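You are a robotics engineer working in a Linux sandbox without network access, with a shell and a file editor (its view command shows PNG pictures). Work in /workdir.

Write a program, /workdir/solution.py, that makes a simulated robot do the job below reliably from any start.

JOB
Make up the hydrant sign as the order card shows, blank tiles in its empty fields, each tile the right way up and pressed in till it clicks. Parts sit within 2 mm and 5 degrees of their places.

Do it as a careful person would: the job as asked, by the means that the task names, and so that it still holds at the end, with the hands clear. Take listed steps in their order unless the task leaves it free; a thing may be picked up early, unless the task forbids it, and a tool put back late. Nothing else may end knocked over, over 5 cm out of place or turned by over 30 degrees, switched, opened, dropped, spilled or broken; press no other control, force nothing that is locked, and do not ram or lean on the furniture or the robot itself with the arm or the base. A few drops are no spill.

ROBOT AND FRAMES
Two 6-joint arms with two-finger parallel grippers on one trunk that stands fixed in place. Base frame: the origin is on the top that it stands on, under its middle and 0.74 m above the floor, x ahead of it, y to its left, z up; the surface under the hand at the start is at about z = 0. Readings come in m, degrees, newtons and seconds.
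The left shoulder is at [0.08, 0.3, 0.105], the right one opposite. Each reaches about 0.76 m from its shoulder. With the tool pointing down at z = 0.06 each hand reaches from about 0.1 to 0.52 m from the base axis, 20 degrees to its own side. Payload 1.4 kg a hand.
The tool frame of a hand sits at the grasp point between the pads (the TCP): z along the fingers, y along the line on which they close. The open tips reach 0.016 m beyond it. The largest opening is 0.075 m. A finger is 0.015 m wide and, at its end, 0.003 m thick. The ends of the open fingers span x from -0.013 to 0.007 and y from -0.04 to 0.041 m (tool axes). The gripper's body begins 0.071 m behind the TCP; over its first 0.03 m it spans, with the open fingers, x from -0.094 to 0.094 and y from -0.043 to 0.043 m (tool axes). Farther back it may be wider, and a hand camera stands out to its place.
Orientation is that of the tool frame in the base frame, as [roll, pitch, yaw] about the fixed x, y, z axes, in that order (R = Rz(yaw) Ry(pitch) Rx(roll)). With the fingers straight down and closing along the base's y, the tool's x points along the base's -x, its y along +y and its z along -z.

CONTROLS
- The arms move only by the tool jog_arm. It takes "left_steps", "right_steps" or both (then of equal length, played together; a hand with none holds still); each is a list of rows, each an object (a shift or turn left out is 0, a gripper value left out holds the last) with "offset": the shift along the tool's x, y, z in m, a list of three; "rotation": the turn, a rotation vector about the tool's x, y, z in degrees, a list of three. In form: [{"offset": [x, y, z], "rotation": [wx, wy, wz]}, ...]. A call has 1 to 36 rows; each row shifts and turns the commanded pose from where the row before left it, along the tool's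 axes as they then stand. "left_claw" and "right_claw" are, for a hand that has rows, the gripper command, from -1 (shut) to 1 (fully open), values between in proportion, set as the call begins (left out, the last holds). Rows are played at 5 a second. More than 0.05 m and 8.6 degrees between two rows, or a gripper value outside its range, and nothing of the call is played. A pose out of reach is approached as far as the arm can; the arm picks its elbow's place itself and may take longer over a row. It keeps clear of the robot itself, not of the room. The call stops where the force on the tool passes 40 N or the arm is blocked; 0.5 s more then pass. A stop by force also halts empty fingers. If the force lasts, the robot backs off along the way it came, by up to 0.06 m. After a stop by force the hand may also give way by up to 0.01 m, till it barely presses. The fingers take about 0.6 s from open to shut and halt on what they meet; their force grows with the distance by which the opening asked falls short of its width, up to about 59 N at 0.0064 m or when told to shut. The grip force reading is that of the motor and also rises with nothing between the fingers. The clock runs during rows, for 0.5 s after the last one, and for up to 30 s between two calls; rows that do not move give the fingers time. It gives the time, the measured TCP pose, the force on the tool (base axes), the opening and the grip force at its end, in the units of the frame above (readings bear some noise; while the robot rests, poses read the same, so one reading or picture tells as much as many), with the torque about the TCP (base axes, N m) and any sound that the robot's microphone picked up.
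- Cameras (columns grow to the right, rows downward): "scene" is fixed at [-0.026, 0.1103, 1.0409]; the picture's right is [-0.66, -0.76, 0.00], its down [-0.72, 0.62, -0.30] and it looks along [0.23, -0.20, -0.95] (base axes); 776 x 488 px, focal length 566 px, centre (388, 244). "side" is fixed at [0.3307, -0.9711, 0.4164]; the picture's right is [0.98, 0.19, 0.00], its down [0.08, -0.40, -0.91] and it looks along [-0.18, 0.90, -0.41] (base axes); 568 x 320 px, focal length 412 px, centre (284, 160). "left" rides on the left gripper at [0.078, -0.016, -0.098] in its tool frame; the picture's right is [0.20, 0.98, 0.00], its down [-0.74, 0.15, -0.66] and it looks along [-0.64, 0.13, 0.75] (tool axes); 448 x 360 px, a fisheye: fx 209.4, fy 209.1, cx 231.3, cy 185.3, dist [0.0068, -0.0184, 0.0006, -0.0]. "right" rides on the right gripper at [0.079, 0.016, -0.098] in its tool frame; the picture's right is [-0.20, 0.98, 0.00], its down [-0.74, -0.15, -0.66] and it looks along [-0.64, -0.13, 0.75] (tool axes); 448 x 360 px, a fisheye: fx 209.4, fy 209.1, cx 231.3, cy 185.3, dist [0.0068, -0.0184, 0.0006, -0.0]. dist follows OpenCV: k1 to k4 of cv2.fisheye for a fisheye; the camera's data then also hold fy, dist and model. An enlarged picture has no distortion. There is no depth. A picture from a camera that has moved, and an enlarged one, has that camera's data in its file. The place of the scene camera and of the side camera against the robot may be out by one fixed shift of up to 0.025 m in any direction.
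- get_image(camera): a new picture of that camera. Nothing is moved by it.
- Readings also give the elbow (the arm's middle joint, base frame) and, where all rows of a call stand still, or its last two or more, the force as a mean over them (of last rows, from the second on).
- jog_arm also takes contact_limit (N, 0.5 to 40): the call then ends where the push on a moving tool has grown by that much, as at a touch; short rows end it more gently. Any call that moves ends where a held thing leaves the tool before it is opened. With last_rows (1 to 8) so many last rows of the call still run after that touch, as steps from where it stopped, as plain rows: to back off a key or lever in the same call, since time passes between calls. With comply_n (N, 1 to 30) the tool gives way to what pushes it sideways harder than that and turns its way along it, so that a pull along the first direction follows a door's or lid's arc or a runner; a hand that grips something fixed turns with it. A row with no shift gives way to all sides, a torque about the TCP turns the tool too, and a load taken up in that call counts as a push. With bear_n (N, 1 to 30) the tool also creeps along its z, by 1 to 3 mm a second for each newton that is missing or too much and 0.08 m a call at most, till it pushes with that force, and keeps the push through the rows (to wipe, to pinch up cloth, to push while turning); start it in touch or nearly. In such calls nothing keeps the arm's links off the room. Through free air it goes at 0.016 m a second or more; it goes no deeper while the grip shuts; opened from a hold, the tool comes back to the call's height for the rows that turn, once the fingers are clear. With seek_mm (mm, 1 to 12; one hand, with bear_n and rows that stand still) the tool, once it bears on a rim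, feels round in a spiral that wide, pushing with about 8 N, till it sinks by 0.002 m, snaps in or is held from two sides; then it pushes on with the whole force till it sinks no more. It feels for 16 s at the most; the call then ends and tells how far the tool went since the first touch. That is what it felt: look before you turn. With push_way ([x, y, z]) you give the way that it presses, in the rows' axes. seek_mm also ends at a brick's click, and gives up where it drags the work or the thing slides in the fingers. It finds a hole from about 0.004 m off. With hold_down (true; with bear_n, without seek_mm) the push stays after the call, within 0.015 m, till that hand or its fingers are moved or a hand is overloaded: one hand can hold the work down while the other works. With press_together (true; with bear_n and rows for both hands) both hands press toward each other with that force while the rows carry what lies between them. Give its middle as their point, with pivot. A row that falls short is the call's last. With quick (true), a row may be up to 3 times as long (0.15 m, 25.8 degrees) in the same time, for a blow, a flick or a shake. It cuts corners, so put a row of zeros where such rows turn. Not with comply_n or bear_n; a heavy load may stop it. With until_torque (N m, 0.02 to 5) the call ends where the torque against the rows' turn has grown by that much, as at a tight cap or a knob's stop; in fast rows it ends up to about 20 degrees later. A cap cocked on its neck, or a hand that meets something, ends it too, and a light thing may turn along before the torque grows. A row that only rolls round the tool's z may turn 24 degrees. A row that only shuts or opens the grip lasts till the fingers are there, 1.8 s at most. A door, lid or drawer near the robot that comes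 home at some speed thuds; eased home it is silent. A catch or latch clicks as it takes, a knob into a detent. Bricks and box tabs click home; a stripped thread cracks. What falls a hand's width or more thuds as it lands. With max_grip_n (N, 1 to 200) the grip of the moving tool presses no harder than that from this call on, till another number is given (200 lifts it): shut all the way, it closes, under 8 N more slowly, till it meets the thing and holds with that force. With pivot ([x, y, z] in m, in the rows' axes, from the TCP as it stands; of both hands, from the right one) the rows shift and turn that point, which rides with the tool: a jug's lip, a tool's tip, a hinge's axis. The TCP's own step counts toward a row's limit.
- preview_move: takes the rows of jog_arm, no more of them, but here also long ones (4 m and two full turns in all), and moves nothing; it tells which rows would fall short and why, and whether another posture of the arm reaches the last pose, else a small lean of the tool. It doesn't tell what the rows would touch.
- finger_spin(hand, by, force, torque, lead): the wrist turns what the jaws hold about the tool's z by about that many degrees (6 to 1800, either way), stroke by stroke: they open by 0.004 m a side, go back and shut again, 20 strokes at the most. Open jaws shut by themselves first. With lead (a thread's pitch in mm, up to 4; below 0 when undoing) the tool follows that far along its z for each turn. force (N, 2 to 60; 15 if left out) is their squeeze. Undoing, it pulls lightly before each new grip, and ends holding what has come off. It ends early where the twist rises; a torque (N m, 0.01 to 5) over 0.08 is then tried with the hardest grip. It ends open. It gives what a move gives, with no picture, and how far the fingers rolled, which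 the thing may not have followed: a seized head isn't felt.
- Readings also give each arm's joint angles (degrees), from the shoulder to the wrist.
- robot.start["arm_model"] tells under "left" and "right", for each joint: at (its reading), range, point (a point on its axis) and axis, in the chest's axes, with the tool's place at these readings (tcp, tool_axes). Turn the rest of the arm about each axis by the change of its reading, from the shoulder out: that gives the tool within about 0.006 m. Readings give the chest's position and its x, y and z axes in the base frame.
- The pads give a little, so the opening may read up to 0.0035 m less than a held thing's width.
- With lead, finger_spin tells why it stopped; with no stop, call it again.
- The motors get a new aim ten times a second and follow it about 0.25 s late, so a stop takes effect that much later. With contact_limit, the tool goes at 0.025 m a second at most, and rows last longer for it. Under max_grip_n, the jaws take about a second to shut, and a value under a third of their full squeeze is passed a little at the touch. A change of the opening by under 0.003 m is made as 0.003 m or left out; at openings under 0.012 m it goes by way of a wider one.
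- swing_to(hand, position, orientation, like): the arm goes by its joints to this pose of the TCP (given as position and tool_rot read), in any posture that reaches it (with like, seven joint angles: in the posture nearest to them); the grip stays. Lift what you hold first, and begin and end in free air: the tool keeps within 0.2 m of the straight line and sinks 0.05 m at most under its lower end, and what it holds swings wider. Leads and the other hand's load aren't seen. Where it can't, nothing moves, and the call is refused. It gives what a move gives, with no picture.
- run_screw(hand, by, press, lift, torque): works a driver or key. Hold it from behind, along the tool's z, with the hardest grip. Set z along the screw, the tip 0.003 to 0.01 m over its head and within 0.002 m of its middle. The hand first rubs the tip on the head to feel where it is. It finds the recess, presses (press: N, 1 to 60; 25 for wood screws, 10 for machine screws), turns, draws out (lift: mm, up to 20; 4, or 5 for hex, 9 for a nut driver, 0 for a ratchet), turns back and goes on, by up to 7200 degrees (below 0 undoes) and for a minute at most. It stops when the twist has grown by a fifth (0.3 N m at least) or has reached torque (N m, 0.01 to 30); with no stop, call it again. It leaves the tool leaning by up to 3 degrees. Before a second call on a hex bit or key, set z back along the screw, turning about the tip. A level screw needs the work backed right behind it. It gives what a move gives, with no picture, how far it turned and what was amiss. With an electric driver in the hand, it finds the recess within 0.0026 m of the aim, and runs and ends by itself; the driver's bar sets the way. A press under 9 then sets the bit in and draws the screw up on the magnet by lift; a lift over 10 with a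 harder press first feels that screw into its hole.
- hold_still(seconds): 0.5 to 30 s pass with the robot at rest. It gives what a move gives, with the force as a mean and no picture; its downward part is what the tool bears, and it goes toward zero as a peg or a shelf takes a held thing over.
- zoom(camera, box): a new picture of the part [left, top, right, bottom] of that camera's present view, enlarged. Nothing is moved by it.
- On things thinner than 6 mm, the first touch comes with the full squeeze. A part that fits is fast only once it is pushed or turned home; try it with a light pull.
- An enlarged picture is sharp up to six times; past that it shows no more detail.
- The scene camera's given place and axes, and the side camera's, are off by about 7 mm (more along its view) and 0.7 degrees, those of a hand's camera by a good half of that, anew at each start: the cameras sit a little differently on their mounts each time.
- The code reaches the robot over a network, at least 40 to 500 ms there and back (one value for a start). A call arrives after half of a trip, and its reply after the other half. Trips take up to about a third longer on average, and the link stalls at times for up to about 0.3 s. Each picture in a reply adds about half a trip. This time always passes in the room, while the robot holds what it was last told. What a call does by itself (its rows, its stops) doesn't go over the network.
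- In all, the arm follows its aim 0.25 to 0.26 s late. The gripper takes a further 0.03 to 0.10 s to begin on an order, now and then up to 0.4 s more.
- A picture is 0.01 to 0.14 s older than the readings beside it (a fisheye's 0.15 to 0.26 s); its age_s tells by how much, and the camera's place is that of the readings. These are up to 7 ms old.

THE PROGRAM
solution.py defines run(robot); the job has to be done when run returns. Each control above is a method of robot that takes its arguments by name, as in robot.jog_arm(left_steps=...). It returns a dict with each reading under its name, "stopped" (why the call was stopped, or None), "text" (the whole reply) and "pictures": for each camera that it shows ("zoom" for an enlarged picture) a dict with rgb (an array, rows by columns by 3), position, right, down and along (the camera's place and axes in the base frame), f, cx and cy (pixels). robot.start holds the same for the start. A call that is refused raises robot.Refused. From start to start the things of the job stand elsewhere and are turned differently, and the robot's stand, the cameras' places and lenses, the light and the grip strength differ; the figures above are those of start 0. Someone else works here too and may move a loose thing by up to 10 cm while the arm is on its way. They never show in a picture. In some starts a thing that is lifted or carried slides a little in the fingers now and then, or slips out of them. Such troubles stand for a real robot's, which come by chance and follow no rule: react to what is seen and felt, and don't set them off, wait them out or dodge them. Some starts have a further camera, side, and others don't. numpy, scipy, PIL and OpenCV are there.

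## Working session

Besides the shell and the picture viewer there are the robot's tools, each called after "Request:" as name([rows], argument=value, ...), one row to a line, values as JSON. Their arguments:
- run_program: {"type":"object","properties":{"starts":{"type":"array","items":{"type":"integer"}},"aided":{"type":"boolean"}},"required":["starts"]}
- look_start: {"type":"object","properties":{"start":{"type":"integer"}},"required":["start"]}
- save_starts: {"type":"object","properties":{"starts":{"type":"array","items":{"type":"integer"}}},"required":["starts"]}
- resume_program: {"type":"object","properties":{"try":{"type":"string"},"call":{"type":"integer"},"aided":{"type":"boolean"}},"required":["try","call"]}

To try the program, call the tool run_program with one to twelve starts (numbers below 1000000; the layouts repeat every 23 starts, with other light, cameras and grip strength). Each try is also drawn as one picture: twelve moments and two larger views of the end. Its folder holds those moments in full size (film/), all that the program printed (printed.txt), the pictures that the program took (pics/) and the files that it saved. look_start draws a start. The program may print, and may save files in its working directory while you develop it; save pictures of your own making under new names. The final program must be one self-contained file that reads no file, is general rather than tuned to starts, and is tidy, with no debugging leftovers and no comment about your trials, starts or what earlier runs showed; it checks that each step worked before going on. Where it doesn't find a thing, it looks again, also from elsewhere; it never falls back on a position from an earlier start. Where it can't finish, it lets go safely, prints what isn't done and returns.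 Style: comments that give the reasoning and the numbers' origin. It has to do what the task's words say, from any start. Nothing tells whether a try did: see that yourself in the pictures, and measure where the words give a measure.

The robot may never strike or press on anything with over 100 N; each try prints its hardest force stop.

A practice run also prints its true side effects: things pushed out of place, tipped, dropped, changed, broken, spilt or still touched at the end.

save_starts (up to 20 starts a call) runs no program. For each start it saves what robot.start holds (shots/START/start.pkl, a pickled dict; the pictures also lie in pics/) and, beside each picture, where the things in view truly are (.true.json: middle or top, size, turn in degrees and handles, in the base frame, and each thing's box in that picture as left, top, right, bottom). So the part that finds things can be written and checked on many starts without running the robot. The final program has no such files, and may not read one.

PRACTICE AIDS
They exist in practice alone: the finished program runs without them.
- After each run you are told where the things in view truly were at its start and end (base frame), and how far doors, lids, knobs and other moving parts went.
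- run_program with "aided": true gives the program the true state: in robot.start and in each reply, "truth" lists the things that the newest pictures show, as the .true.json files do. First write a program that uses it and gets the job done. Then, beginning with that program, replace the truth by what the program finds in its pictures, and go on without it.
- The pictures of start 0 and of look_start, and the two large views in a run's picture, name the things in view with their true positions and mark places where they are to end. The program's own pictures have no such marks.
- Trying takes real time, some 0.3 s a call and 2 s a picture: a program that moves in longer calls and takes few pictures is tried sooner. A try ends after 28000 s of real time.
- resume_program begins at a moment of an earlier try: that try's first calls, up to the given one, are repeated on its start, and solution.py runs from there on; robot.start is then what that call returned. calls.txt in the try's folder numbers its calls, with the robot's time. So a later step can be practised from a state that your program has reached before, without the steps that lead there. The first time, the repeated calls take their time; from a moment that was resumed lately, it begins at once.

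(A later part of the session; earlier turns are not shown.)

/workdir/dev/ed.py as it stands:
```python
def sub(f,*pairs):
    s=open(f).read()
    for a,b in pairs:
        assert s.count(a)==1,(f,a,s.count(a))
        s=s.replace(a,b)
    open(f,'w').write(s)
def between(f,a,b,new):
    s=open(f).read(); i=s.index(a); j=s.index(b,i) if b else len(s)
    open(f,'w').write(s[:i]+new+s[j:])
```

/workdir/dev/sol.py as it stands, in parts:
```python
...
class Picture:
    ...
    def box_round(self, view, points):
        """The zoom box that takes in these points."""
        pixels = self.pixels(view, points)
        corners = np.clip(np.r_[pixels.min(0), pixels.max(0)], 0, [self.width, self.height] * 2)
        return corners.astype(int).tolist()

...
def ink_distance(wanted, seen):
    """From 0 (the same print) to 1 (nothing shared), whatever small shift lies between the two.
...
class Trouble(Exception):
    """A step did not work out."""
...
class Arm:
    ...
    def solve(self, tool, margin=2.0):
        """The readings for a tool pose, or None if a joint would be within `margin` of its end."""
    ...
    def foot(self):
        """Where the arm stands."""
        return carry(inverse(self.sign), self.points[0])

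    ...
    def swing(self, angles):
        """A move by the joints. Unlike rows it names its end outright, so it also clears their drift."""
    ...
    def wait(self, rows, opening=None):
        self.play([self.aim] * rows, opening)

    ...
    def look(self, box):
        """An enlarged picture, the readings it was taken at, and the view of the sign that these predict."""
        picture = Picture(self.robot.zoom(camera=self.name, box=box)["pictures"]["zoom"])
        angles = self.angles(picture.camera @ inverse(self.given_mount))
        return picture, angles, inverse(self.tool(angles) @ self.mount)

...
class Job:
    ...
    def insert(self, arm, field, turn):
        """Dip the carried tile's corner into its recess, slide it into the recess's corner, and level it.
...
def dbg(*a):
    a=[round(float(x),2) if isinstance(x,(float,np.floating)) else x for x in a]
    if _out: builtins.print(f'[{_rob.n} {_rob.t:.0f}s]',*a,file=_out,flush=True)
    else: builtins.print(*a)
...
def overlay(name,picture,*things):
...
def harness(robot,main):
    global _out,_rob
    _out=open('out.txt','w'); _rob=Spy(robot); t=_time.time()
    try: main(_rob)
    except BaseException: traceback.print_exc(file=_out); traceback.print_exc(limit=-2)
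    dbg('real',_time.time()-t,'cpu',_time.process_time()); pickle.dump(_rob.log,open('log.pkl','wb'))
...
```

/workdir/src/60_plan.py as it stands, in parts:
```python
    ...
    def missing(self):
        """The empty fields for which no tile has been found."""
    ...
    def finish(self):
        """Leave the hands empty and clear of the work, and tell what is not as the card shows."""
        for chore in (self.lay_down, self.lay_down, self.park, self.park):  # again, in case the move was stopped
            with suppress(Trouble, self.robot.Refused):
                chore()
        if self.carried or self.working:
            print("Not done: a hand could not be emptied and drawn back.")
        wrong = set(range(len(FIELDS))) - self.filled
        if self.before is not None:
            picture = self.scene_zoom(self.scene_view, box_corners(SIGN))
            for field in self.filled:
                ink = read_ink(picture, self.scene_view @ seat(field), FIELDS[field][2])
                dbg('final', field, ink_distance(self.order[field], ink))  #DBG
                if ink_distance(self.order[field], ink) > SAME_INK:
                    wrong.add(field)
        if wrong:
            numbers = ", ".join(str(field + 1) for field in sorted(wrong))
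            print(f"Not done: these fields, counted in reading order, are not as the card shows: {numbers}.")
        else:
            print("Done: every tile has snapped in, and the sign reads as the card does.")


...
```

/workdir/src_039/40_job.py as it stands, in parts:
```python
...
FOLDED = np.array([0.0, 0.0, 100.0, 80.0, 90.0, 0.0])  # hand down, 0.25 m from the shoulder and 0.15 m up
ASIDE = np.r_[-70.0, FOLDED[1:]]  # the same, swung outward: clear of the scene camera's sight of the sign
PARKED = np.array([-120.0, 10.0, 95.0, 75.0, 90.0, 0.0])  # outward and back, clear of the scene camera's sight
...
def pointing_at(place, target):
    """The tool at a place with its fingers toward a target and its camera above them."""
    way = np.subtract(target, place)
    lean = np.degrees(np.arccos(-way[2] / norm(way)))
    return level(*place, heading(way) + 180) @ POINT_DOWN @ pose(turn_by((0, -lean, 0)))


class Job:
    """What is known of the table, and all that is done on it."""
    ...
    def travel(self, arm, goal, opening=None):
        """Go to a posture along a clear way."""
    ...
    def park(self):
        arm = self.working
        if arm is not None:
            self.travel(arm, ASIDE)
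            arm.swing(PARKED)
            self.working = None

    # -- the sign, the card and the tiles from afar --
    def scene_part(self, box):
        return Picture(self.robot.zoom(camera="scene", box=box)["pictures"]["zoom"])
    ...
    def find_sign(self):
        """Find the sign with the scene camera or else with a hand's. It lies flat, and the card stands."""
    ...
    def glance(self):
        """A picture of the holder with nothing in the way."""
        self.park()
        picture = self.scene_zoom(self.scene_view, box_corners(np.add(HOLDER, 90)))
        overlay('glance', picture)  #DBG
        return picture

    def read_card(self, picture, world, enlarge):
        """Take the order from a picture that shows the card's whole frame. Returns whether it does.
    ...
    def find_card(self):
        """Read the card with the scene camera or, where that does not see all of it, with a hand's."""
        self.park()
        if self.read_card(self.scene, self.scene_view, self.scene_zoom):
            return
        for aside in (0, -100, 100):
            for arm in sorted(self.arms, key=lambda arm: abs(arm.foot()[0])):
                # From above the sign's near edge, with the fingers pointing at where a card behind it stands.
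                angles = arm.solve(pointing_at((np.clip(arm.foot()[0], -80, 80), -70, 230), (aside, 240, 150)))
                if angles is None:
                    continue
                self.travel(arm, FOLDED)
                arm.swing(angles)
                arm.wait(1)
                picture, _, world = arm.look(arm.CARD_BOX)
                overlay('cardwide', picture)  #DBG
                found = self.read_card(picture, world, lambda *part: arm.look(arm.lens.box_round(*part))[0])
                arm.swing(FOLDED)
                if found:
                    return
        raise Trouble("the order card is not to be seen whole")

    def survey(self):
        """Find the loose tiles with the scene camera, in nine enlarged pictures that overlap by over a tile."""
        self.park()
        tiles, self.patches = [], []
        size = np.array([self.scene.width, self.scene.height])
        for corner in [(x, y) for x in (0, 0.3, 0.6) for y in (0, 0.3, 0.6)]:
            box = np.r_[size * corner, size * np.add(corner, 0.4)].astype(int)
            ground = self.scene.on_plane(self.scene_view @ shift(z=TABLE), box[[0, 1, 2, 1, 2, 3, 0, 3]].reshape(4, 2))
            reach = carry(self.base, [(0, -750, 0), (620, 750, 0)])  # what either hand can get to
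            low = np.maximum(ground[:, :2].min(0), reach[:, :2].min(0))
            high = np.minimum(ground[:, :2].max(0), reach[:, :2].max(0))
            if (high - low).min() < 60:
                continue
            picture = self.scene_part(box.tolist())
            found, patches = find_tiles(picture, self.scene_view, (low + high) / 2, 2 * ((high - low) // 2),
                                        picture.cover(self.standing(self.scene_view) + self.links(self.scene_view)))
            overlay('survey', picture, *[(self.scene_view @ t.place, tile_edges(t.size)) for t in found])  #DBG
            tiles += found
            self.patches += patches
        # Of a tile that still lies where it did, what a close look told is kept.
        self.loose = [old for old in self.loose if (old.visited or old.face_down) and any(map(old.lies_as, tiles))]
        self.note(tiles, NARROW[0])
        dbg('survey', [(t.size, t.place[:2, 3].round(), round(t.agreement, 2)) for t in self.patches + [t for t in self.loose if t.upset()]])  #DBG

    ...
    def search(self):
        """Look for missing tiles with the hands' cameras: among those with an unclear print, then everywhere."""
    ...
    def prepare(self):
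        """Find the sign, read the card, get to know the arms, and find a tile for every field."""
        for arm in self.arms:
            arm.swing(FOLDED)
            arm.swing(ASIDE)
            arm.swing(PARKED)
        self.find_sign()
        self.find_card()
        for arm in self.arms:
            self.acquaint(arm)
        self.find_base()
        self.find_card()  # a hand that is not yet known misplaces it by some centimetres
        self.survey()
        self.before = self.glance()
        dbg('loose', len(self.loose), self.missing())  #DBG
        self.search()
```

```bash
cd /workdir; cat src/50_handle.py
```

```text
    # -- taking a tile --
    def behold(self, arm, tile, grip):
        """Bring the hand over a tile and renew what is known of it. Returns its place as this arm finds it."""
        self.travel(arm, arm.reach(arm.lifted(tile.place @ grip.tool)), grip.opening)
        arm.wait(1)
        picture, _, world = arm.look(arm.TILE_BOX)
        hidden = picture.cover(arm.fingers() + self.standing(world, SIGN), 4)
        found, _ = find_tiles(picture, world, tile.place[:2, 3], (160, 160), hidden, True)
        overlay('tiles', picture, *[(world @ t.place, tile_edges(t.size)) for t in found])  #DBG
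        seen, tile.visited = min(found, key=tile.distance, default=None), True
        if seen is None or tile.distance(seen) > ASTRAY:
            tile.doubts += 1
            raise Trouble("a tile is not where it was seen")
        if abs(yaw_of(inverse(tile.place) @ seen.place)) > 90:
            seen.turn()
        dbg('seen', seen.agreement, untwist(inverse(tile.place) @ seen.place), seen.size, 'rise', ink_rise(picture, world @ seen.place, seen.size))  #DBG
        covered = picture.flatten(world @ seen.place, np.subtract(seen.size, 3), INK_SCALE, hidden)[0] > 0
        tile.ink = np.where(covered, tile.ink if seen.size == tile.size else 0, seen.ink)  # a fingertip is no print
        # Up to 10 mm are this arm's own error, which the tile's neighbours share.
        if seen.size != tile.size or tile.distance(seen) > 10 or abs(yaw_of(inverse(tile.place) @ seen.place)) > 5:
            tile.size, tile.place, tile.rise = seen.size, lying(seen.size, seen.place), 0.0
        elif grip.plain and not covered.any():  # the camera is then as far from the tile's top as from its foot
            tile.rise += ink_rise(picture, world @ seen.place, tile.size)
        return seen.place

    def settle(self, arm, tile, place, grip):
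        """Lower the open fingers beside a tile on the table. Returns its pose in the tool's frame.

        Within 2.5 mm and 2 degrees, the pads hold it by most of their width and it can still be set level.
        """
        bias = 0.0
        for _ in range(10):
            # Small moves stick and jump, so each try is a whole descent.
            arm.play([arm.reach(arm.lifted(place @ grip.tool, POISED))] * 2)
            arm.creep(arm.reach(shift(z=bias) @ place @ grip.tool))
            picture, _, world = arm.look(arm.NEAR_BOX)
            view, agreement = fit_tile(picture, world @ place, tile.size, ON_TABLE, picture.cover(arm.fingers(), 4))
            overlay('near', picture, (view, tile_edges(tile.size)))  #DBG
            dbg('nearmoved', untwist(inverse(world @ place) @ view))  #DBG
            if agreement < 0.7 or norm(view[:3, 3] - (world @ place)[:3, 3]) > 10:
                raise Trouble("a tile has gone from under the hand")
            place, held = inverse(world) @ view, arm.mount @ view
            off = untwist(inverse(grip.tool @ held))
            dbg('near', bias, agreement, 'place', untwist(place), 'off', off)  #DBG
            if np.abs(off[:2]).max() < 2.5 and abs(off[2]) < grip.leeway and np.abs(off[3:5]).max() < 2:
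                tile.rise += ink_rise(picture, view, tile.size) if grip.plain else 0.0
                return held
            bias = np.clip(bias - 0.3 * off[2], -2, 2)
        raise Trouble("the fingers do not settle beside a tile")

    def take(self, arm, tile, held, grip):
        """Grip the tile between the fingers and lift it."""
        arm.wait(4, 0)
        self.loose = [other for other in self.loose if other is not tile]
        # The fingers square the tile up between them; along them it stays as it lay.
        off = twist(untwist(held @ grip.tool) * (1, 0, 1, 0, 1, 0))
        self.carried = tile, off @ inverse(grip.squaring @ grip.tool), grip
        self.last, tile.doubts = tile, 0
        path = arm.straight(arm.tool(), arm.lifted(arm.tool()), 8)
        arm.play(path + path[-1:])
        self.check_hold(arm)

    def check_grip(self, arm, picture, over_table=False):
        """See how the tile sits in the hand. Returns its pose in the tool's frame.

        It can only slide along the pads and swing between them, so the fit leaves little else free. More than
        4 mm out, a quarter of a pad's width is off it; then it is laid down and gripped anew.
        """
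        tile, held, grip = self.carried
        edges = tile_edges(tile.size, over_table)
        doubt = np.array([0.5, 0.2, 0.5, 0.3, 1, 0.3] if over_table else [0.2, 0.1, 0.2, 0.2, 0.5, 0.2])
        hidden, fits = picture.cover(arm.fingers(), 7 if over_table else 4), []
        for slid in (0, -1.5, 1.5, -3, 3):
            fits.append(fit_edges(picture, inverse(arm.mount) @ held @ shift(slid), edges,
                                  (8, 5, 3, 2) if over_table else (5, 3, 2), doubt, hidden))
            if fits[-1][1] > (0.6 if over_table else 0.35):  # over the sign it is white on white
                break
        view, agreement = max(fits, key=lambda fit: fit[1])
        moved = untwist(inverse(held) @ arm.mount @ view)
        dbg('held', agreement, arm.opening(), untwist(POINT_DOWN @ arm.mount @ view), 'moved', moved)  #DBG
        overlay('held', picture, (view, edges))  #DBG
        if over_table or norm(moved[:3]) > 0.7 or norm(moved[3:]) > 2:  # less is the scatter of a fit on white
            self.carried = tile, arm.mount @ view, grip
        off = untwist(inverse(grip.tool @ self.carried[1]))
        if agreement < 0.35 or abs(off[0]) > 4 or not -2.5 < off[2] < 2 or norm(off[3:]) > 6:
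            raise Trouble("a tile has shifted in the fingers")
        return self.carried[1]

    def holding(self, arm):
        """Whether the opening is that of the carried tile; the pads give, by 3.5 mm at most."""
        return self.carried is not None and self.carried[2].width - 3.5 < arm.opening() < self.carried[2].widest + 1.5

    def check_hold(self, arm):
        if not self.holding(arm):
            raise Trouble("a tile has slipped from the fingers")

    def let_go(self, arm):
        """Open the fingers a little, with no strain left in the arm to drag the tile, and rise."""
        arm.play([arm.angles()] * 2)
        arm.wait(2, arm.opening() + 9)
        self.carried = None
        arm.creep(arm.reach(arm.lifted(arm.tool(), 12)))

    def put(self, arm, place):
        """Lay the carried tile down at a place about below it, with 4 N: more than the joints' friction holds back."""
        tile, held, _ = self.carried
        tool = place @ inverse(held)
        self.check_hold(arm)
        low = arm.reach(shift(z=-2) @ tool)
        arm.play(arm.straight(arm.tool(), tool, 4) + [low + arm.leaning(low, np.array([0, 0, -4.0]), place[:3, 3])] * 3)
        lies = arm.tool() @ held
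        dbg('put', untwist(inverse(place) @ lies), arm.force())  #DBG
        tile.place = lying(tile.size, lies)
        self.let_go(arm)
        self.loose.append(tile)

    def bring(self, arm, place):
        """Carry the tile over a place."""
        self.travel(arm, arm.reach(arm.lifted(place @ inverse(self.carried[1]))))

    def rake(self, tile, height):
        """Push a tile toward free ground with the fingertips so high over the table. Returns whether a hand could.

        The stroke ends 35 mm beyond the tile's middle, and a tile's length more must be clear ahead.
        """
        middle = tile.place[:3, 3] * (1, 1, 0) + (0, 0, TABLE)
        free = self.free_places(tile, middle)[0] - middle[:2]
        ways = sorted((turn_by((0, 0, yaw))[:, 0] for yaw in range(0, 360, 20)), key=lambda way: -way[:2] @ free)
        # Rolled aside and leaning, the hand gets to within 60 mm of its arm's axis; upright and unrolled, to 150.
        hands = [(0, 0), *product((-60, 60), (0, 15, 30)), (0, -35)]
        for way, (roll, lean), arm in product(ways, hands, self.nearest_arms(tile)):
            rake = Rake(height, middle - arm.foot(), roll, lean)
            behind = np.abs(way @ tile.place[:3, :2]) @ tile.size[:2] / 2 + 14  # half a finger, and 6 mm for errors
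            start, end, ahead = (pose(place=middle + far * way) for far in (-behind, 35, 65))
            clear = all(self.can_grip(arm, tile, place, rake, 2) for place in (start, end, ahead))
            if clear and self.rehearse(arm, start, rake):
                dbg('RAKE', arm.name, tile.size, middle, way, height, roll, lean)  #DBG
                start, end = start @ rake.tool, end @ rake.tool
                self.failed.append((arm, start))  # another time, another stroke
                self.strokes += 1
                self.loose = [other for other in self.loose if other is not tile]
                self.travel(arm, arm.reach(arm.lifted(start)), 0)
                arm.play([arm.reach(arm.lifted(start, POISED))] * 2)
                arm.creep(arm.reach(start))
                arm.play(arm.straight(start, end, 3))
                dbg('raked', untwist(inverse(end) @ arm.tool()), arm.force())  #DBG
                arm.play([arm.reach(arm.outward(shift(z=6) @ arm.tool(), 3))] * 2)
                return True
        return False

    # -- setting a tile in its field --
    def locate(self, arm):
        """The tool's true pose over the sign, what turns true poses into the arm's own, and the picture."""
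        picture, angles, world = arm.look(arm.SIGN_BOX)
        bodies = [(inverse(arm.mount) @ self.carried[1], box_corners(self.carried[0].size))] if self.carried else []
        edges, fits = sign_edges(self.filled), []
        for x, y in product((0, -3, 3), repeat=2):  # under load the hand is up to 4 mm from where the motors tell
            view = world @ shift(x, y)
            tiles = [(view @ seat(field), box_corners((*np.add(FIELDS[field][2], 2), PROUD + 1), 1))
                     for field in self.filled]
            hidden = picture.cover(arm.fingers() + bodies + tiles, 4)
            # The motors tell the tilt well. Left free at first, it would let far rims latch on to their neighbours.
            for reaches, tilt in (((9, 5), 0.02), ((3, 2, 2), 0.5)):
                view, agreement = fit_edges(picture, view, edges, reaches, np.repeat((10, tilt), 3), hidden)
            fits.append((view, agreement))
            if agreement > 0.95:
                break
        view, agreement = max(fits, key=lambda fit: fit[1])
        overlay('locate', picture, (view, sign_edges(self.filled)))  #DBG
        tool = inverse(arm.mount @ view)
        dbg('locate', agreement, len(fits), untwist(inverse(tool) @ arm.tool(angles)), 'F', arm.force())  #DBG
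        if agreement <= 0.8:
            raise Trouble("the hand's camera does not make out the sign")
        return tool, arm.tool(angles) @ inverse(tool), picture

    def insert(self, arm, field, turn):
        """Dip the carried tile's corner into its recess, slide it into the recess's corner, and level it.

        The soft arm cannot be placed to the recess's play, but the walls can place the tile. The pushes are of
        4 to 7 N: over the joints' friction, and far under what would shift the tile in the fingers.
        Returns what turns true poses into the arm's own at this field.
        """
        upright = level(0, 0, 0, turn)
        held, drift = self.check_grip(arm, arm.look(arm.NEAR_BOX)[0], True) @ upright, np.eye(4)
        ways = self.corners_for(arm, field, (self.carried[2].yaw + turn) % 360)

        def aim(place, push=(0, 0), down=0.0):
            angles = arm.reach(drift @ place @ inverse(held))
            return angles + arm.leaning(angles, np.r_[way * push, -down], carry(drift @ place, (0, 0, -THICK)))

        self.bring(arm, tipped(field, ways[0], BACK, 0) @ upright)
        for way, down in zip(cycle(ways), (5, 5, 7, 7)):
            for _ in range(4):  # hover 7 mm up, till the corner is within 2 mm of its aim
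                self.check_hold(arm)
                arm.creep(aim(tipped(field, way, BACK, -7)))
                tool, drift, picture = self.locate(arm)
                held = self.check_grip(arm, picture) @ upright
                off = untwist(inverse(tipped(field, way, BACK, -7)) @ tool @ held)
                dbg('hover', off)  #DBG
                if np.abs(off[:2]).max() < 2:
                    break
            # Down, across to one wall, along it to the other and back to the first, then level.
            path = [aim(tipped(field, way, BACK, min(depth, 2)), down=min(down, (depth + 7) / 2))
                    for depth in range(-5, 10, 2)]
            path += [aim(tipped(field, way, (BACK, 0), 2), (0, push), down) for push in (2, 4, 6, 6)]
            path += [aim(tipped(field, way, 0, 2), push, down)
                     for push in ((2, 5), (4, 3), (6, 1), (6, 1), (4, 4), (1, 6), (1, 6))]
            path += [aim(tipped(field, way, 0, 2 + share, 1 - share), (2, 2), down + 2 * share)
                     for share in (0.25, 0.5, 0.75, 1, 1)]
            # A tile that is in its recess stays there when it is pushed back.
            path += [aim(tipped(field, way, 0, 3, 0), -push, down) for push in (1, 3, 4, 4)]
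            arm.play(path)
            off = untwist(inverse(seat(field)) @ self.locate(arm)[0] @ held)
            dbg('flat', field, off)  #DBG
            # In the recess it stands 1.1 mm over its seat, on the rim 4 mm and pushed well aside.
            if np.abs(off[:2]).max() < 2.2 and off[2] < 2.8 and self.holding(arm):
                self.let_go(arm)
                return drift
            arm.play([arm.angles()] + [arm.reach(arm.lifted(arm.tool(), 12))] * 2)
        raise Trouble("a tile does not go into its recess")

    def press(self, arm, field, drift):
        """Press a tile home with the tips of the shut fingers, harder by steps till it snaps.

        Push fits take 5 to 45 N, and the joints' friction up to 10 N more.
        """
        x, y, _ = FIELDS[field]
        yaw = 180 * round(yaw_of(arm.tool()) / 180)

        def aim(tips, down=0.0):
            tool = drift @ pointing_down(x, y, tips, yaw)
            angles = arm.reach(tool)
            return angles + arm.leaning(angles, np.array([0, 0, -down]), carry(tool, (0, 0, TIPS)))

        self.filled.add(field)
        descent = (10, 0), (10, 0), (10, 0), (7, 0), (4, 1), (2, 3), (1, 4), (1, 4)  # the fingers shut in three rows
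        arm.play([aim(PROUD + height, down) for height, down in descent], 0)
        tips = carry(self.locate(arm)[0], (0, 0, TIPS)) - (x, y, PROUD)
        dbg('touch', tips)  #DBG
        if tips[2] > 3:  # as above: 1.1 mm in the recess, 4 on its rim
            self.filled.remove(field)
            raise Trouble("a tile lies on the rim of its recess")
        for down in (12, 20, 26, 32, 38, 44, 50, 56):
            if "snap" in arm.heard or not arm.play([aim(PROUD, down - 3)] + [aim(PROUD, down)] * 2):
                break
            dbg('press', down, arm.force())  #DBG
        arm.play([aim(PROUD, down / 2), aim(PROUD), aim(PROUD + 10), aim(TRAVEL), aim(TRAVEL)])
        if "snap" not in arm.heard:
            self.filled.remove(field)
            self.last.face_down = True  # its back has no catch
            raise Trouble("a tile does not snap in")
```

```bash
cd /workdir; cp -r src src_045; cat > /tmp/e.py <<'E'
import sys; sys.path.insert(0,'dev')
from ed import *
between('src/40_job.py','''        for aside in (0, -100, 100):
            for arm in sorted(''','''    def survey(self):''','''        for aside, arm in product((0, -100, 100), sorted(self.arms, key=lambda arm: abs(arm.foot()[0]))):
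            # From above the sign's near edge, with the fingers pointing at where a card behind it stands. The hand
            # is at least 200 mm to the inner side of its arm's foot, or the wrist would be right over the shoulder.
            inward = np.sign(self.base[0, 3] - arm.foot()[0])
            x = inward * max(inward * arm.foot()[0] + 200, -160)
            angles = arm.solve(pointing_at((x, -70, 230), (aside, 240, 150)))
            dbg('card view', arm.name, x, angles)  #DBG
            with suppress(Trouble):  # the next viewpoint may do
                if angles is not None and self.read_card_from(arm, angles):
                    return
        raise Trouble("the order card is not to be seen whole")

    def read_card_from(self, arm, angles):
        self.travel(arm, FOLDED)
        arm.swing(angles)
        arm.wait(1)
        picture, _, world = arm.look(arm.CARD_BOX)
        overlay('cardwide', picture)  #DBG
        found = self.read_card(picture, world, lambda *part: arm.look(arm.lens.box_round(*part))[0])
        arm.swing(FOLDED)
        return found

''')
sub('src/40_job.py',('''        self.find_card()  # a hand that is not yet known misplaces it by some centimetres
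        self.survey()
        self.before = self.glance()
        dbg('loose', len(self.loose), self.missing())  #DBG
        self.search()
''','''        with suppress(Trouble):  # a hand that is not yet known misplaces the card by some centimetres
            self.find_card()
        self.survey()
        self.before = self.glance()
        dbg('loose', len(self.loose), self.missing())  #DBG
        with suppress(Trouble):  # what is still missing is looked for again when its turn comes
            self.search()
'''),('''        if arm is not None:
            self.travel(arm, ASIDE)
            arm.swing(PARKED)
''','''        if arm is not None:
            try:
                self.travel(arm, ASIDE)
            except Trouble:  # from where the arm was stopped there is mostly another way
                self.travel(arm, ASIDE)
            arm.swing(PARKED)
'''))
sub('src/60_plan.py',('''(self.lay_down, self.lay_down, self.park, self.park):  # again, in case the move was stopped''','''(self.lay_down, self.lay_down, self.park):  # twice, in case the first move is stopped'''))
E
python3 /tmp/e.py
cat > dev/xcard.py <<'E'
def main(robot):
    job=Job(robot)
    for arm in job.arms:
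        arm.swing(FOLDED); arm.swing(ASIDE); arm.swing(PARKED)
    job.find_sign()
    ok=job.read_card(job.scene, job.scene_view, job.scene_zoom); ref=job.order; dbg('SCENE',ok)
    job.card=None
    orig=job.read_card; orig_from=job.read_card_from
    job.read_card=lambda p,w,e: False if p is job.scene else orig(p,w,e)
    seen=[]
    def frm(arm,angles):
        try: r=orig_from(arm,angles)
        except Trouble as t: dbg('RESULT refused',t); raise
        dbg('RESULT',arm.name,r, None if not(r and ref) else np.array([ink_distance(a,b) for a,b in zip(ref,job.order)]).max())
        seen.append(arm.name)
        return len(seen)>=2
    job.read_card_from=frm
    job.find_card(); job.park()
def run(robot): harness(robot,main)
E
python3 dev/build.py dev/xcard.py
```

```text
(no output)
```

Request:
run_program(starts=[139,140,134,137,138,128,126,122,127,125])

```text
start 139: the program ran to its end; ended at 44 s after 64 calls; force stops 0; side effects: none; picture: runs/046_start139/film.png
truly, at the start (base frame, m): letter tile middle [0.149, -0.446, 0.005], turned -62.0 degrees; digit tile middle [0.273, 0.129, 0.005], turned -54.0 degrees; digit tile middle [0.404, -0.417, 0.005], turned 162.0 degrees; digit tile middle [0.141, -0.085, 0.005], turned -121.0 degrees; number tile middle [0.43, -0.521, 0.005], turned 99.0 degrees; digit tile middle [0.309, -0.534, 0.005], turned 38.0 degrees; digit tile middle [0.326, -0.024, 0.005], turned -97.0 degrees; comma tile middle [0.13, -0.007, 0.005], turned -88.0 degrees; digit tile middle [0.246, -0.425, 0.005], turned -108.0 degrees; blank tile middle [0.314, -0.415, 0.005], turned -66.0 degrees; blank tile middle [0.481, 0.026, 0.005], turned -109.0 degrees; narrow blank tile middle [0.151, -0.289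, 0.005], turned 157.0 degrees; blank tile middle [0.213, -0.051, 0.005], turned -68.0 degrees; blank tile middle [0.424, 0.118, 0.005], turned -95.0 degrees; digit tile middle [0.252, 0.018, 0.005], turned -115.0 degrees; comma tile middle [0.145, -0.563, 0.005], turned 37.0 degrees
truly, at the end (base frame, m): letter tile middle [0.149, -0.446, 0.005], turned -62.0 degrees; digit tile middle [0.273, 0.129, 0.005], turned -54.0 degrees; digit tile middle [0.404, -0.417, 0.005], turned 162.0 degrees; digit tile middle [0.141, -0.085, 0.005], turned -121.0 degrees; number tile middle [0.43, -0.521, 0.005], turned 99.0 degrees; digit tile middle [0.309, -0.534, 0.005], turned 38.0 degrees; digit tile middle [0.326, -0.024, 0.005], turned -97.0 degrees; comma tile middle [0.13, -0.007, 0.005], turned -88.0 degrees; digit tile middle [0.246, -0.425, 0.005], turned -108.0 degrees; blank tile middle [0.314, -0.415, 0.005], turned -66.0 degrees; blank tile middle [0.481, 0.026, 0.005], turned -109.0 degrees; narrow blank tile middle [0.151, -0.289, 0.005], turned 157.0 degrees; blank tile middle [0.213, -0.051, 0.005], turned -68.0 degrees; blank tile middle [0.424, 0.118, 0.005], turned -95.0 degrees; digit tile middle [0.252, 0.018, 0.005], turned -115.0 degrees; comma tile middle [0.145, -0.563, 0.005], turned 37.0 degrees

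start 140: the program ran to its end; ended at 55 s after 82 calls; force stops 0; side effects: none; picture: runs/046_start140/film.png
truly, at the start (base frame, m): letter tile middle [0.129, -0.459, 0.005], turned -84.0 degrees; digit tile middle [0.296, 0.145, 0.005], turned -64.0 degrees; digit tile middle [0.387, -0.442, 0.005], turned -76.0 degrees; digit tile middle [0.176, -0.024, 0.005], turned -104.0 degrees; number tile middle [0.452, -0.378, 0.005], turned -93.0 degrees; digit tile middle [0.341, -0.591, 0.005], turned -156.0 degrees; digit tile middle [0.259, -0.022, 0.005], turned -90.0 degrees; comma tile middle [0.154, 0.034, 0.005], turned -155.0 degrees; digit tile middle [0.395, -0.504, 0.005], turned -112.0 degrees; blank tile middle [0.252, -0.412, 0.005], turned -122.0 degrees; blank tile middle [0.443, -0.036, 0.005], turned -70.0 degrees; narrow blank tile middle [0.172, -0.293, 0.005], turned 14.0 degrees; blank tile middle [0.256, 0.079, 0.005], turned -106.0 degrees; blank tile middle [0.379, 0.105, 0.005], turned -103.0 degrees; digit tile middle [0.349, 0.057, 0.005], turned -95.0 degrees; comma tile middle [0.139, -0.557, 0.005], turned -75.0 degrees
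truly, at the end (base frame, m): letter tile middle [0.129, -0.459, 0.005], turned -84.0 degrees; digit tile middle [0.296, 0.145, 0.005], turned -64.0 degrees; digit tile middle [0.387, -0.442, 0.005], turned -76.0 degrees; digit tile middle [0.176, -0.024, 0.005], turned -104.0 degrees; number tile middle [0.452, -0.378, 0.005], turned -93.0 degrees; digit tile middle [0.341, -0.591, 0.005], turned -156.0 degrees; digit tile middle [0.259, -0.022, 0.005], turned -90.0 degrees; comma tile middle [0.154, 0.034, 0.005], turned -155.0 degrees; digit tile middle [0.395, -0.504, 0.005], turned -112.0 degrees; blank tile middle [0.252, -0.412, 0.005], turned -122.0 degrees; blank tile middle [0.443, -0.036, 0.005], turned -70.0 degrees; narrow blank tile middle [0.172, -0.293, 0.005], turned 14.0 degrees; blank tile middle [0.256, 0.079, 0.005], turned -106.0 degrees; blank tile middle [0.379, 0.105, 0.005], turned -103.0 degrees; digit tile middle [0.349, 0.057, 0.005], turned -95.0 degrees; comma tile middle [0.139, -0.557, 0.005], turned -75.0 degrees

start 134: the program ran to its end; ended at 50 s after 82 calls; force stops 0; side effects: none; picture: runs/046_start134/film.png
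truly, at the start (base frame, m): letter tile middle [0.182, -0.457, 0.005], turned 64.0 degrees; digit tile middle [0.274, 0.101, 0.005], turned -95.0 degrees; digit tile middle [0.372, -0.437, 0.005], turned -28.0 degrees; digit tile middle [0.164, -0.02, 0.005], turned -86.0 degrees; number tile middle [0.402, -0.547, 0.005], turned -102.0 degrees; digit tile middle [0.196, -0.592, 0.005], turned -14.0 degrees; digit tile middle [0.244, -0.031, 0.005], turned -72.0 degrees; comma tile middle [0.096, 0.027, 0.005], turned 158.0 degrees; digit tile middle [0.306, -0.478, 0.005], turned -118.0 degrees; blank tile middle [0.24, -0.41, 0.005], turned -89.0 degrees; blank tile middle [0.393, 0.029, 0.005], turned -65.0 degrees; narrow blank tile middle [0.148, -0.283, 0.005], turned 0.0 degrees; blank tile middle [0.315, -0.032, 0.005], turned -73.0 degrees; blank tile middle [0.419, 0.123, 0.005], turned -98.0 degrees; digit tile middle [0.231, 0.048, 0.005], turned -87.0 degrees; comma tile middle [0.079, -0.476, 0.005], turned 18.0 degrees
truly, at the end (base frame, m): letter tile middle [0.182, -0.457, 0.005], turned 64.0 degrees; digit tile middle [0.274, 0.101, 0.005], turned -95.0 degrees; digit tile middle [0.372, -0.437, 0.005], turned -28.0 degrees; digit tile middle [0.164, -0.02, 0.005], turned -86.0 degrees; number tile middle [0.402, -0.547, 0.005], turned -102.0 degrees; digit tile middle [0.196, -0.592, 0.005], turned -14.0 degrees; digit tile middle [0.244, -0.031, 0.005], turned -72.0 degrees; comma tile middle [0.096, 0.027, 0.005], turned 158.0 degrees; digit tile middle [0.306, -0.478, 0.005], turned -118.0 degrees; blank tile middle [0.24, -0.41, 0.005], turned -89.0 degrees; blank tile middle [0.393, 0.029, 0.005], turned -65.0 degrees; narrow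 blank tile middle [0.148, -0.283, 0.005], turned 0.0 degrees; blank tile middle [0.315, -0.032, 0.005], turned -73.0 degrees; blank tile middle [0.419, 0.123, 0.005], turned -98.0 degrees; digit tile middle [0.231, 0.048, 0.005], turned -87.0 degrees; comma tile middle [0.079, -0.476, 0.005], turned 18.0 degrees

start 137: the program ran to its end; ended at 71 s after 82 calls; force stops 0; side effects: none; picture: runs/046_start137/film.png
truly, at the start (base frame, m): letter tile middle [0.128, -0.423, 0.005], turned -45.0 degrees; digit tile middle [0.283, 0.128, 0.005], turned -157.0 degrees; digit tile middle [0.445, -0.402, 0.005], turned -149.0 degrees; digit tile middle [0.147, -0.078, 0.005], turned -61.0 degrees; number tile middle [0.362, -0.556, 0.005], turned 18.0 degrees; digit tile middle [0.164, -0.604, 0.005], turned 91.0 degrees; digit tile middle [0.226, -0.024, 0.005], turned -57.0 degrees; comma tile middle [0.103, -0.028, 0.005], turned 69.0 degrees; digit tile middle [0.401, -0.473, 0.005], turned -69.0 degrees; blank tile middle [0.327, -0.453, 0.005], turned -75.0 degrees; blank tile middle [0.458, -0.054, 0.005], turned -67.0 degrees; narrow blank tile middle [0.165, -0.309, 0.005], turned -76.0 degrees; blank tile middle [0.214, 0.054, 0.005], turned -100.0 degrees; blank tile middle [0.468, 0.067, 0.005], turned -98.0 degrees; digit tile middle [0.407, 0.026, 0.005], turned -64.0 degrees; comma tile middle [0.14, -0.488, 0.005], turned 102.0 degrees
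truly, at the end (base frame, m): letter tile middle [0.128, -0.423, 0.005], turned -45.0 degrees; digit tile middle [0.283, 0.128, 0.005], turned -157.0 degrees; digit tile middle [0.445, -0.402, 0.005], turned -149.0 degrees; digit tile middle [0.147, -0.078, 0.005], turned -61.0 degrees; number tile middle [0.362, -0.556, 0.005], turned 18.0 degrees; digit tile middle [0.164, -0.604, 0.005], turned 91.0 degrees; digit tile middle [0.226, -0.024, 0.005], turned -57.0 degrees; comma tile middle [0.103, -0.028, 0.005], turned 69.0 degrees; digit tile middle [0.401, -0.473, 0.005], turned -69.0 degrees; blank tile middle [0.327, -0.453, 0.005], turned -75.0 degrees; blank tile middle [0.458, -0.054, 0.005], turned -67.0 degrees; narrow blank tile middle [0.165, -0.309, 0.005], turned -76.0 degrees; blank tile middle [0.214, 0.054, 0.005], turned -100.0 degrees; blank tile middle [0.468, 0.067, 0.005], turned -98.0 degrees; digit tile middle [0.407, 0.026, 0.005], turned -64.0 degrees; comma tile middle [0.14, -0.488, 0.005], turned 102.0 degrees

start 138: the program ran to its end; ended at 62 s after 82 calls; force stops 0; side effects: none; picture: runs/046_start138/film.png
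truly, at the start (base frame, m): letter tile middle [0.227, -0.402, 0.005], turned -122.0 degrees; digit tile middle [0.286, 0.223, 0.005], turned -123.0 degrees; digit tile middle [0.422, -0.304, 0.005], turned 138.0 degrees; digit tile middle [0.239, 0.068, 0.005], turned -87.0 degrees; number tile middle [0.434, -0.367, 0.005], turned -141.0 degrees; digit tile middle [0.343, -0.495, 0.005], turned 63.0 degrees; digit tile middle [0.305, 0.08, 0.005], turned -82.0 degrees; comma tile middle [0.35, 0.312, 0.005], turned -173.0 degrees; digit tile middle [0.343, -0.407, 0.005], turned -96.0 degrees; blank tile middle [0.275, -0.35, 0.005], turned -74.0 degrees; blank tile middle [0.391, 0.128, 0.005], turned -103.0 degrees; narrow blank tile middle [0.117, -0.221, 0.005], turned 65.0 degrees; blank tile middle [0.15, 0.069, 0.005], turned -55.0 degrees; blank tile middle [0.37, 0.21, 0.005], turned -76.0 degrees; digit tile middle [0.25, 0.163, 0.005], turned -57.0 degrees; comma tile middle [0.108, -0.514, 0.005], turned -169.0 degrees
truly, at the end (base frame, m): letter tile middle [0.227, -0.402, 0.005], turned -122.0 degrees; digit tile middle [0.286, 0.223, 0.005], turned -123.0 degrees; digit tile middle [0.422, -0.304, 0.005], turned 138.0 degrees; digit tile middle [0.239, 0.068, 0.005], turned -87.0 degrees; number tile middle [0.434, -0.367, 0.005], turned -141.0 degrees; digit tile middle [0.343, -0.495, 0.005], turned 63.0 degrees; digit tile middle [0.305, 0.08, 0.005], turned -82.0 degrees; comma tile middle [0.35, 0.312, 0.005], turned -173.0 degrees; digit tile middle [0.343, -0.407, 0.005], turned -96.0 degrees; blank tile middle [0.275, -0.35, 0.005], turned -74.0 degrees; blank tile middle [0.391, 0.128, 0.005], turned -103.0 degrees; narrow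 blank tile middle [0.117, -0.221, 0.005], turned 65.0 degrees; blank tile middle [0.15, 0.069, 0.005], turned -55.0 degrees; blank tile middle [0.37, 0.21, 0.005], turned -76.0 degrees; digit tile middle [0.25, 0.163, 0.005], turned -57.0 degrees; comma tile middle [0.108, -0.514, 0.005], turned -169.0 degrees

start 128: the program ran to its end; ended at 45 s after 82 calls; force stops 0; side effects: none; picture: runs/046_start128/film.png
truly, at the start (base frame, m): letter tile middle [0.231, -0.372, 0.005], turned -98.0 degrees; digit tile middle [0.231, 0.182, 0.005], turned -88.0 degrees; digit tile middle [0.39, -0.321, 0.005], turned -85.0 degrees; digit tile middle [0.256, 0.069, 0.005], turned -91.0 degrees; number tile middle [0.415, -0.402, 0.005], turned -147.0 degrees; digit tile middle [0.319, -0.506, 0.005], turned -179.0 degrees; digit tile middle [0.321, 0.056, 0.005], turned 147.0 degrees; comma tile middle [0.257, 0.249, 0.005], turned -7.0 degrees; digit tile middle [0.323, -0.366, 0.005], turned -89.0 degrees; blank tile middle [0.311, -0.31, 0.005], turned -72.0 degrees; blank tile middle [0.291, 0.178, 0.005], turned -85.0 degrees; narrow blank tile middle [0.122, -0.245, 0.005], turned 69.0 degrees; blank tile middle [0.256, 0.122, 0.005], turned -82.0 degrees; blank tile middle [0.389, 0.212, 0.005], turned -99.0 degrees; digit tile middle [0.411, 0.154, 0.005], turned -95.0 degrees; comma tile middle [0.131, -0.486, 0.005], turned -50.0 degrees
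truly, at the end (base frame, m): letter tile middle [0.231, -0.372, 0.005], turned -98.0 degrees; digit tile middle [0.231, 0.182, 0.005], turned -88.0 degrees; digit tile middle [0.39, -0.321, 0.005], turned -85.0 degrees; digit tile middle [0.256, 0.069, 0.005], turned -91.0 degrees; number tile middle [0.415, -0.402, 0.005], turned -147.0 degrees; digit tile middle [0.319, -0.506, 0.005], turned -179.0 degrees; digit tile middle [0.321, 0.056, 0.005], turned 147.0 degrees; comma tile middle [0.257, 0.249, 0.005], turned -7.0 degrees; digit tile middle [0.323, -0.366, 0.005], turned -89.0 degrees; blank tile middle [0.311, -0.31, 0.005], turned -72.0 degrees; blank tile middle [0.291, 0.178, 0.005], turned -85.0 degrees; narrow blank tile middle [0.122, -0.245, 0.005], turned 69.0 degrees; blank tile middle [0.256, 0.122, 0.005], turned -82.0 degrees; blank tile middle [0.389, 0.212, 0.005], turned -99.0 degrees; digit tile middle [0.411, 0.154, 0.005], turned -95.0 degrees; comma tile middle [0.131, -0.486, 0.005], turned -50.0 degrees

start 126: the program ran to its end; ended at 56 s after 64 calls; force stops 0; side effects: none; picture: runs/046_start126/film.png
truly, at the start (base frame, m): letter tile middle [0.215, -0.181, 0.005], turned 66.0 degrees; digit tile middle [0.319, 0.399, 0.005], turned -81.0 degrees; digit tile middle [0.371, -0.109, 0.005], turned -60.0 degrees; digit tile middle [0.169, 0.158, 0.005], turned -93.0 degrees; number tile middle [0.46, -0.22, 0.005], turned 18.0 degrees; digit tile middle [0.383, -0.251, 0.005], turned -89.0 degrees; digit tile middle [0.272, 0.273, 0.005], turned -56.0 degrees; comma tile middle [0.202, 0.403, 0.005], turned -51.0 degrees; digit tile middle [0.329, -0.186, 0.005], turned -102.0 degrees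; blank tile middle [0.28, -0.118, 0.005], turned -76.0 degrees; blank tile middle [0.39, 0.333, 0.005], turned -113.0 degrees; narrow blank tile middle [0.108, -0.003, 0.005], turned 145.0 degrees; blank tile middle [0.126, 0.22, 0.005], turned -90.0 degrees; blank tile middle [0.479, 0.306, 0.005], turned -66.0 degrees; digit tile middle [0.266, 0.343, 0.005], turned -83.0 degrees; comma tile middle [0.294, -0.305, 0.005], turned -73.0 degrees
truly, at the end (base frame, m): letter tile middle [0.215, -0.181, 0.005], turned 66.0 degrees; digit tile middle [0.319, 0.399, 0.005], turned -81.0 degrees; digit tile middle [0.371, -0.109, 0.005], turned -60.0 degrees; digit tile middle [0.169, 0.158, 0.005], turned -93.0 degrees; number tile middle [0.46, -0.22, 0.005], turned 18.0 degrees; digit tile middle [0.383, -0.251, 0.005], turned -89.0 degrees; digit tile middle [0.272, 0.273, 0.005], turned -56.0 degrees; comma tile middle [0.202, 0.403, 0.005], turned -51.0 degrees; digit tile middle [0.329, -0.186, 0.005], turned -102.0 degrees; blank tile middle [0.28, -0.118, 0.005], turned -76.0 degrees; blank tile middle [0.39, 0.333, 0.005], turned -113.0 degrees; narrow blank tile middle [0.108, -0.003, 0.005], turned 145.0 degrees; blank tile middle [0.126, 0.22, 0.005], turned -90.0 degrees; blank tile middle [0.479, 0.306, 0.005], turned -66.0 degrees; digit tile middle [0.266, 0.343, 0.005], turned -83.0 degrees; comma tile middle [0.294, -0.305, 0.005], turned -73.0 degrees

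start 122: the program ran to its end; ended at 43 s after 64 calls; force stops 0; side effects: none; picture: runs/046_start122/film.png
truly, at the start (base frame, m): letter tile middle [0.181, -0.228, 0.005], turned -73.0 degrees; digit tile middle [0.315, 0.275, 0.005], turned -70.0 degrees; digit tile middle [0.412, -0.248, 0.005], turned -103.0 degrees; digit tile middle [0.181, 0.149, 0.005], turned -100.0 degrees; number tile middle [0.38, -0.393, 0.005], turned -37.0 degrees; digit tile middle [0.194, -0.301, 0.005], turned -106.0 degrees; digit tile middle [0.281, 0.159, 0.005], turned -85.0 degrees; comma tile middle [0.354, 0.333, 0.005], turned -81.0 degrees; digit tile middle [0.245, -0.243, 0.005], turned -93.0 degrees; blank tile middle [0.339, -0.244, 0.005], turned -89.0 degrees; blank tile middle [0.407, 0.235, 0.005], turned -110.0 degrees; narrow blank tile middle [0.243, -0.2, 0.005], turned -92.0 degrees; blank tile middle [0.162, 0.214, 0.005], turned -75.0 degrees; blank tile middle [0.483, 0.302, 0.005], turned -127.0 degrees; digit tile middle [0.344, 0.218, 0.005], turned -114.0 degrees; comma tile middle [0.279, -0.432, 0.005], turned 86.0 degrees
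truly, at the end (base frame, m): letter tile middle [0.181, -0.228, 0.005], turned -73.0 degrees; digit tile middle [0.315, 0.275, 0.005], turned -70.0 degrees; digit tile middle [0.412, -0.248, 0.005], turned -103.0 degrees; digit tile middle [0.181, 0.149, 0.005], turned -100.0 degrees; number tile middle [0.38, -0.393, 0.005], turned -37.0 degrees; digit tile middle [0.194, -0.301, 0.005], turned -106.0 degrees; digit tile middle [0.281, 0.159, 0.005], turned -85.0 degrees; comma tile middle [0.354, 0.333, 0.005], turned -81.0 degrees; digit tile middle [0.245, -0.243, 0.005], turned -93.0 degrees; blank tile middle [0.339, -0.244, 0.005], turned -89.0 degrees; blank tile middle [0.407, 0.235, 0.005], turned -110.0 degrees; narrow blank tile middle [0.243, -0.2, 0.005], turned -92.0 degrees; blank tile middle [0.162, 0.214, 0.005], turned -75.0 degrees; blank tile middle [0.483, 0.302, 0.005], turned -127.0 degrees; digit tile middle [0.344, 0.218, 0.005], turned -114.0 degrees; comma tile middle [0.279, -0.432, 0.005], turned 86.0 degrees

start 127: the program ran to its end; ended at 51 s after 82 calls; force stops 0; side effects: none; picture: runs/046_start127/film.png
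truly, at the start (base frame, m): letter tile middle [0.206, -0.347, 0.005], turned -112.0 degrees; digit tile middle [0.313, 0.263, 0.005], turned -62.0 degrees; digit tile middle [0.383, -0.277, 0.005], turned -92.0 degrees; digit tile middle [0.118, 0.023, 0.005], turned -109.0 degrees; number tile middle [0.451, -0.403, 0.005], turned 114.0 degrees; digit tile middle [0.386, -0.349, 0.005], turned -160.0 degrees; digit tile middle [0.258, 0.127, 0.005], turned -80.0 degrees; comma tile middle [0.236, 0.178, 0.005], turned -90.0 degrees; digit tile middle [0.285, -0.313, 0.005], turned -92.0 degrees; blank tile middle [0.291, -0.254, 0.005], turned -84.0 degrees; blank tile middle [0.392, 0.178, 0.005], turned -78.0 degrees; narrow blank tile middle [0.212, -0.28, 0.005], turned 117.0 degrees; blank tile middle [0.168, 0.187, 0.005], turned -97.0 degrees; blank tile middle [0.455, 0.215, 0.005], turned -102.0 degrees; digit tile middle [0.185, 0.127, 0.005], turned -100.0 degrees; comma tile middle [0.24, -0.48, 0.005], turned 136.0 degrees
truly, at the end (base frame, m): letter tile middle [0.206, -0.347, 0.005], turned -112.0 degrees; digit tile middle [0.313, 0.263, 0.005], turned -62.0 degrees; digit tile middle [0.383, -0.277, 0.005], turned -92.0 degrees; digit tile middle [0.118, 0.023, 0.005], turned -109.0 degrees; number tile middle [0.451, -0.403, 0.005], turned 114.0 degrees; digit tile middle [0.386, -0.349, 0.005], turned -160.0 degrees; digit tile middle [0.258, 0.127, 0.005], turned -80.0 degrees; comma tile middle [0.236, 0.178, 0.005], turned -90.0 degrees; digit tile middle [0.285, -0.313, 0.005], turned -92.0 degrees; blank tile middle [0.291, -0.254, 0.005], turned -84.0 degrees; blank tile middle [0.392, 0.178, 0.005], turned -78.0 degrees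; narrow blank tile middle [0.212, -0.28, 0.005], turned 117.0 degrees; blank tile middle [0.168, 0.187, 0.005], turned -97.0 degrees; blank tile middle [0.455, 0.215, 0.005], turned -102.0 degrees; digit tile middle [0.185, 0.127, 0.005], turned -100.0 degrees; comma tile middle [0.24, -0.48, 0.005], turned 136.0 degrees

start 125: the program ran to its end; ended at 76 s after 64 calls; force stops 0; side effects: none; picture: runs/046_start125/film.png
truly, at the start (base frame, m): letter tile middle [0.116, -0.136, 0.005], turned -67.0 degrees; digit tile middle [0.325, 0.332, 0.005], turned -72.0 degrees; digit tile middle [0.39, -0.162, 0.005], turned -143.0 degrees; digit tile middle [0.162, 0.197, 0.005], turned -58.0 degrees; number tile middle [0.439, -0.238, 0.005], turned 47.0 degrees; digit tile middle [0.38, -0.348, 0.005], turned 147.0 degrees; digit tile middle [0.438, 0.225, 0.005], turned -88.0 degrees; comma tile middle [0.263, 0.339, 0.005], turned 108.0 degrees; digit tile middle [0.197, -0.227, 0.005], turned -54.0 degrees; blank tile middle [0.325, -0.191, 0.005], turned -77.0 degrees; blank tile middle [0.496, 0.266, 0.005], turned -105.0 degrees; narrow blank tile middle [0.166, 0.001, 0.005], turned 118.0 degrees; blank tile middle [0.302, 0.227, 0.005], turned -106.0 degrees; blank tile middle [0.45, 0.339, 0.005], turned -77.0 degrees; digit tile middle [0.354, 0.277, 0.005], turned -94.0 degrees; comma tile middle [0.257, -0.267, 0.005], turned 179.0 degrees
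truly, at the end (base frame, m): letter tile middle [0.116, -0.136, 0.005], turned -67.0 degrees; digit tile middle [0.325, 0.332, 0.005], turned -72.0 degrees; digit tile middle [0.39, -0.162, 0.005], turned -143.0 degrees; digit tile middle [0.162, 0.197, 0.005], turned -58.0 degrees; number tile middle [0.439, -0.238, 0.005], turned 47.0 degrees; digit tile middle [0.38, -0.348, 0.005], turned 147.0 degrees; digit tile middle [0.438, 0.225, 0.005], turned -88.0 degrees; comma tile middle [0.263, 0.339, 0.005], turned 108.0 degrees; digit tile middle [0.197, -0.227, 0.005], turned -54.0 degrees; blank tile middle [0.325, -0.191, 0.005], turned -77.0 degrees; blank tile middle [0.496, 0.266, 0.005], turned -105.0 degrees; narrow blank tile middle [0.166, 0.001, 0.005], turned 118.0 degrees; blank tile middle [0.302, 0.227, 0.005], turned -106.0 degrees; blank tile middle [0.45, 0.339, 0.005], turned -77.0 degrees; digit tile middle [0.354, 0.277, 0.005], turned -94.0 degrees; comma tile middle [0.257, -0.267, 0.005], turned 179.0 degrees
```

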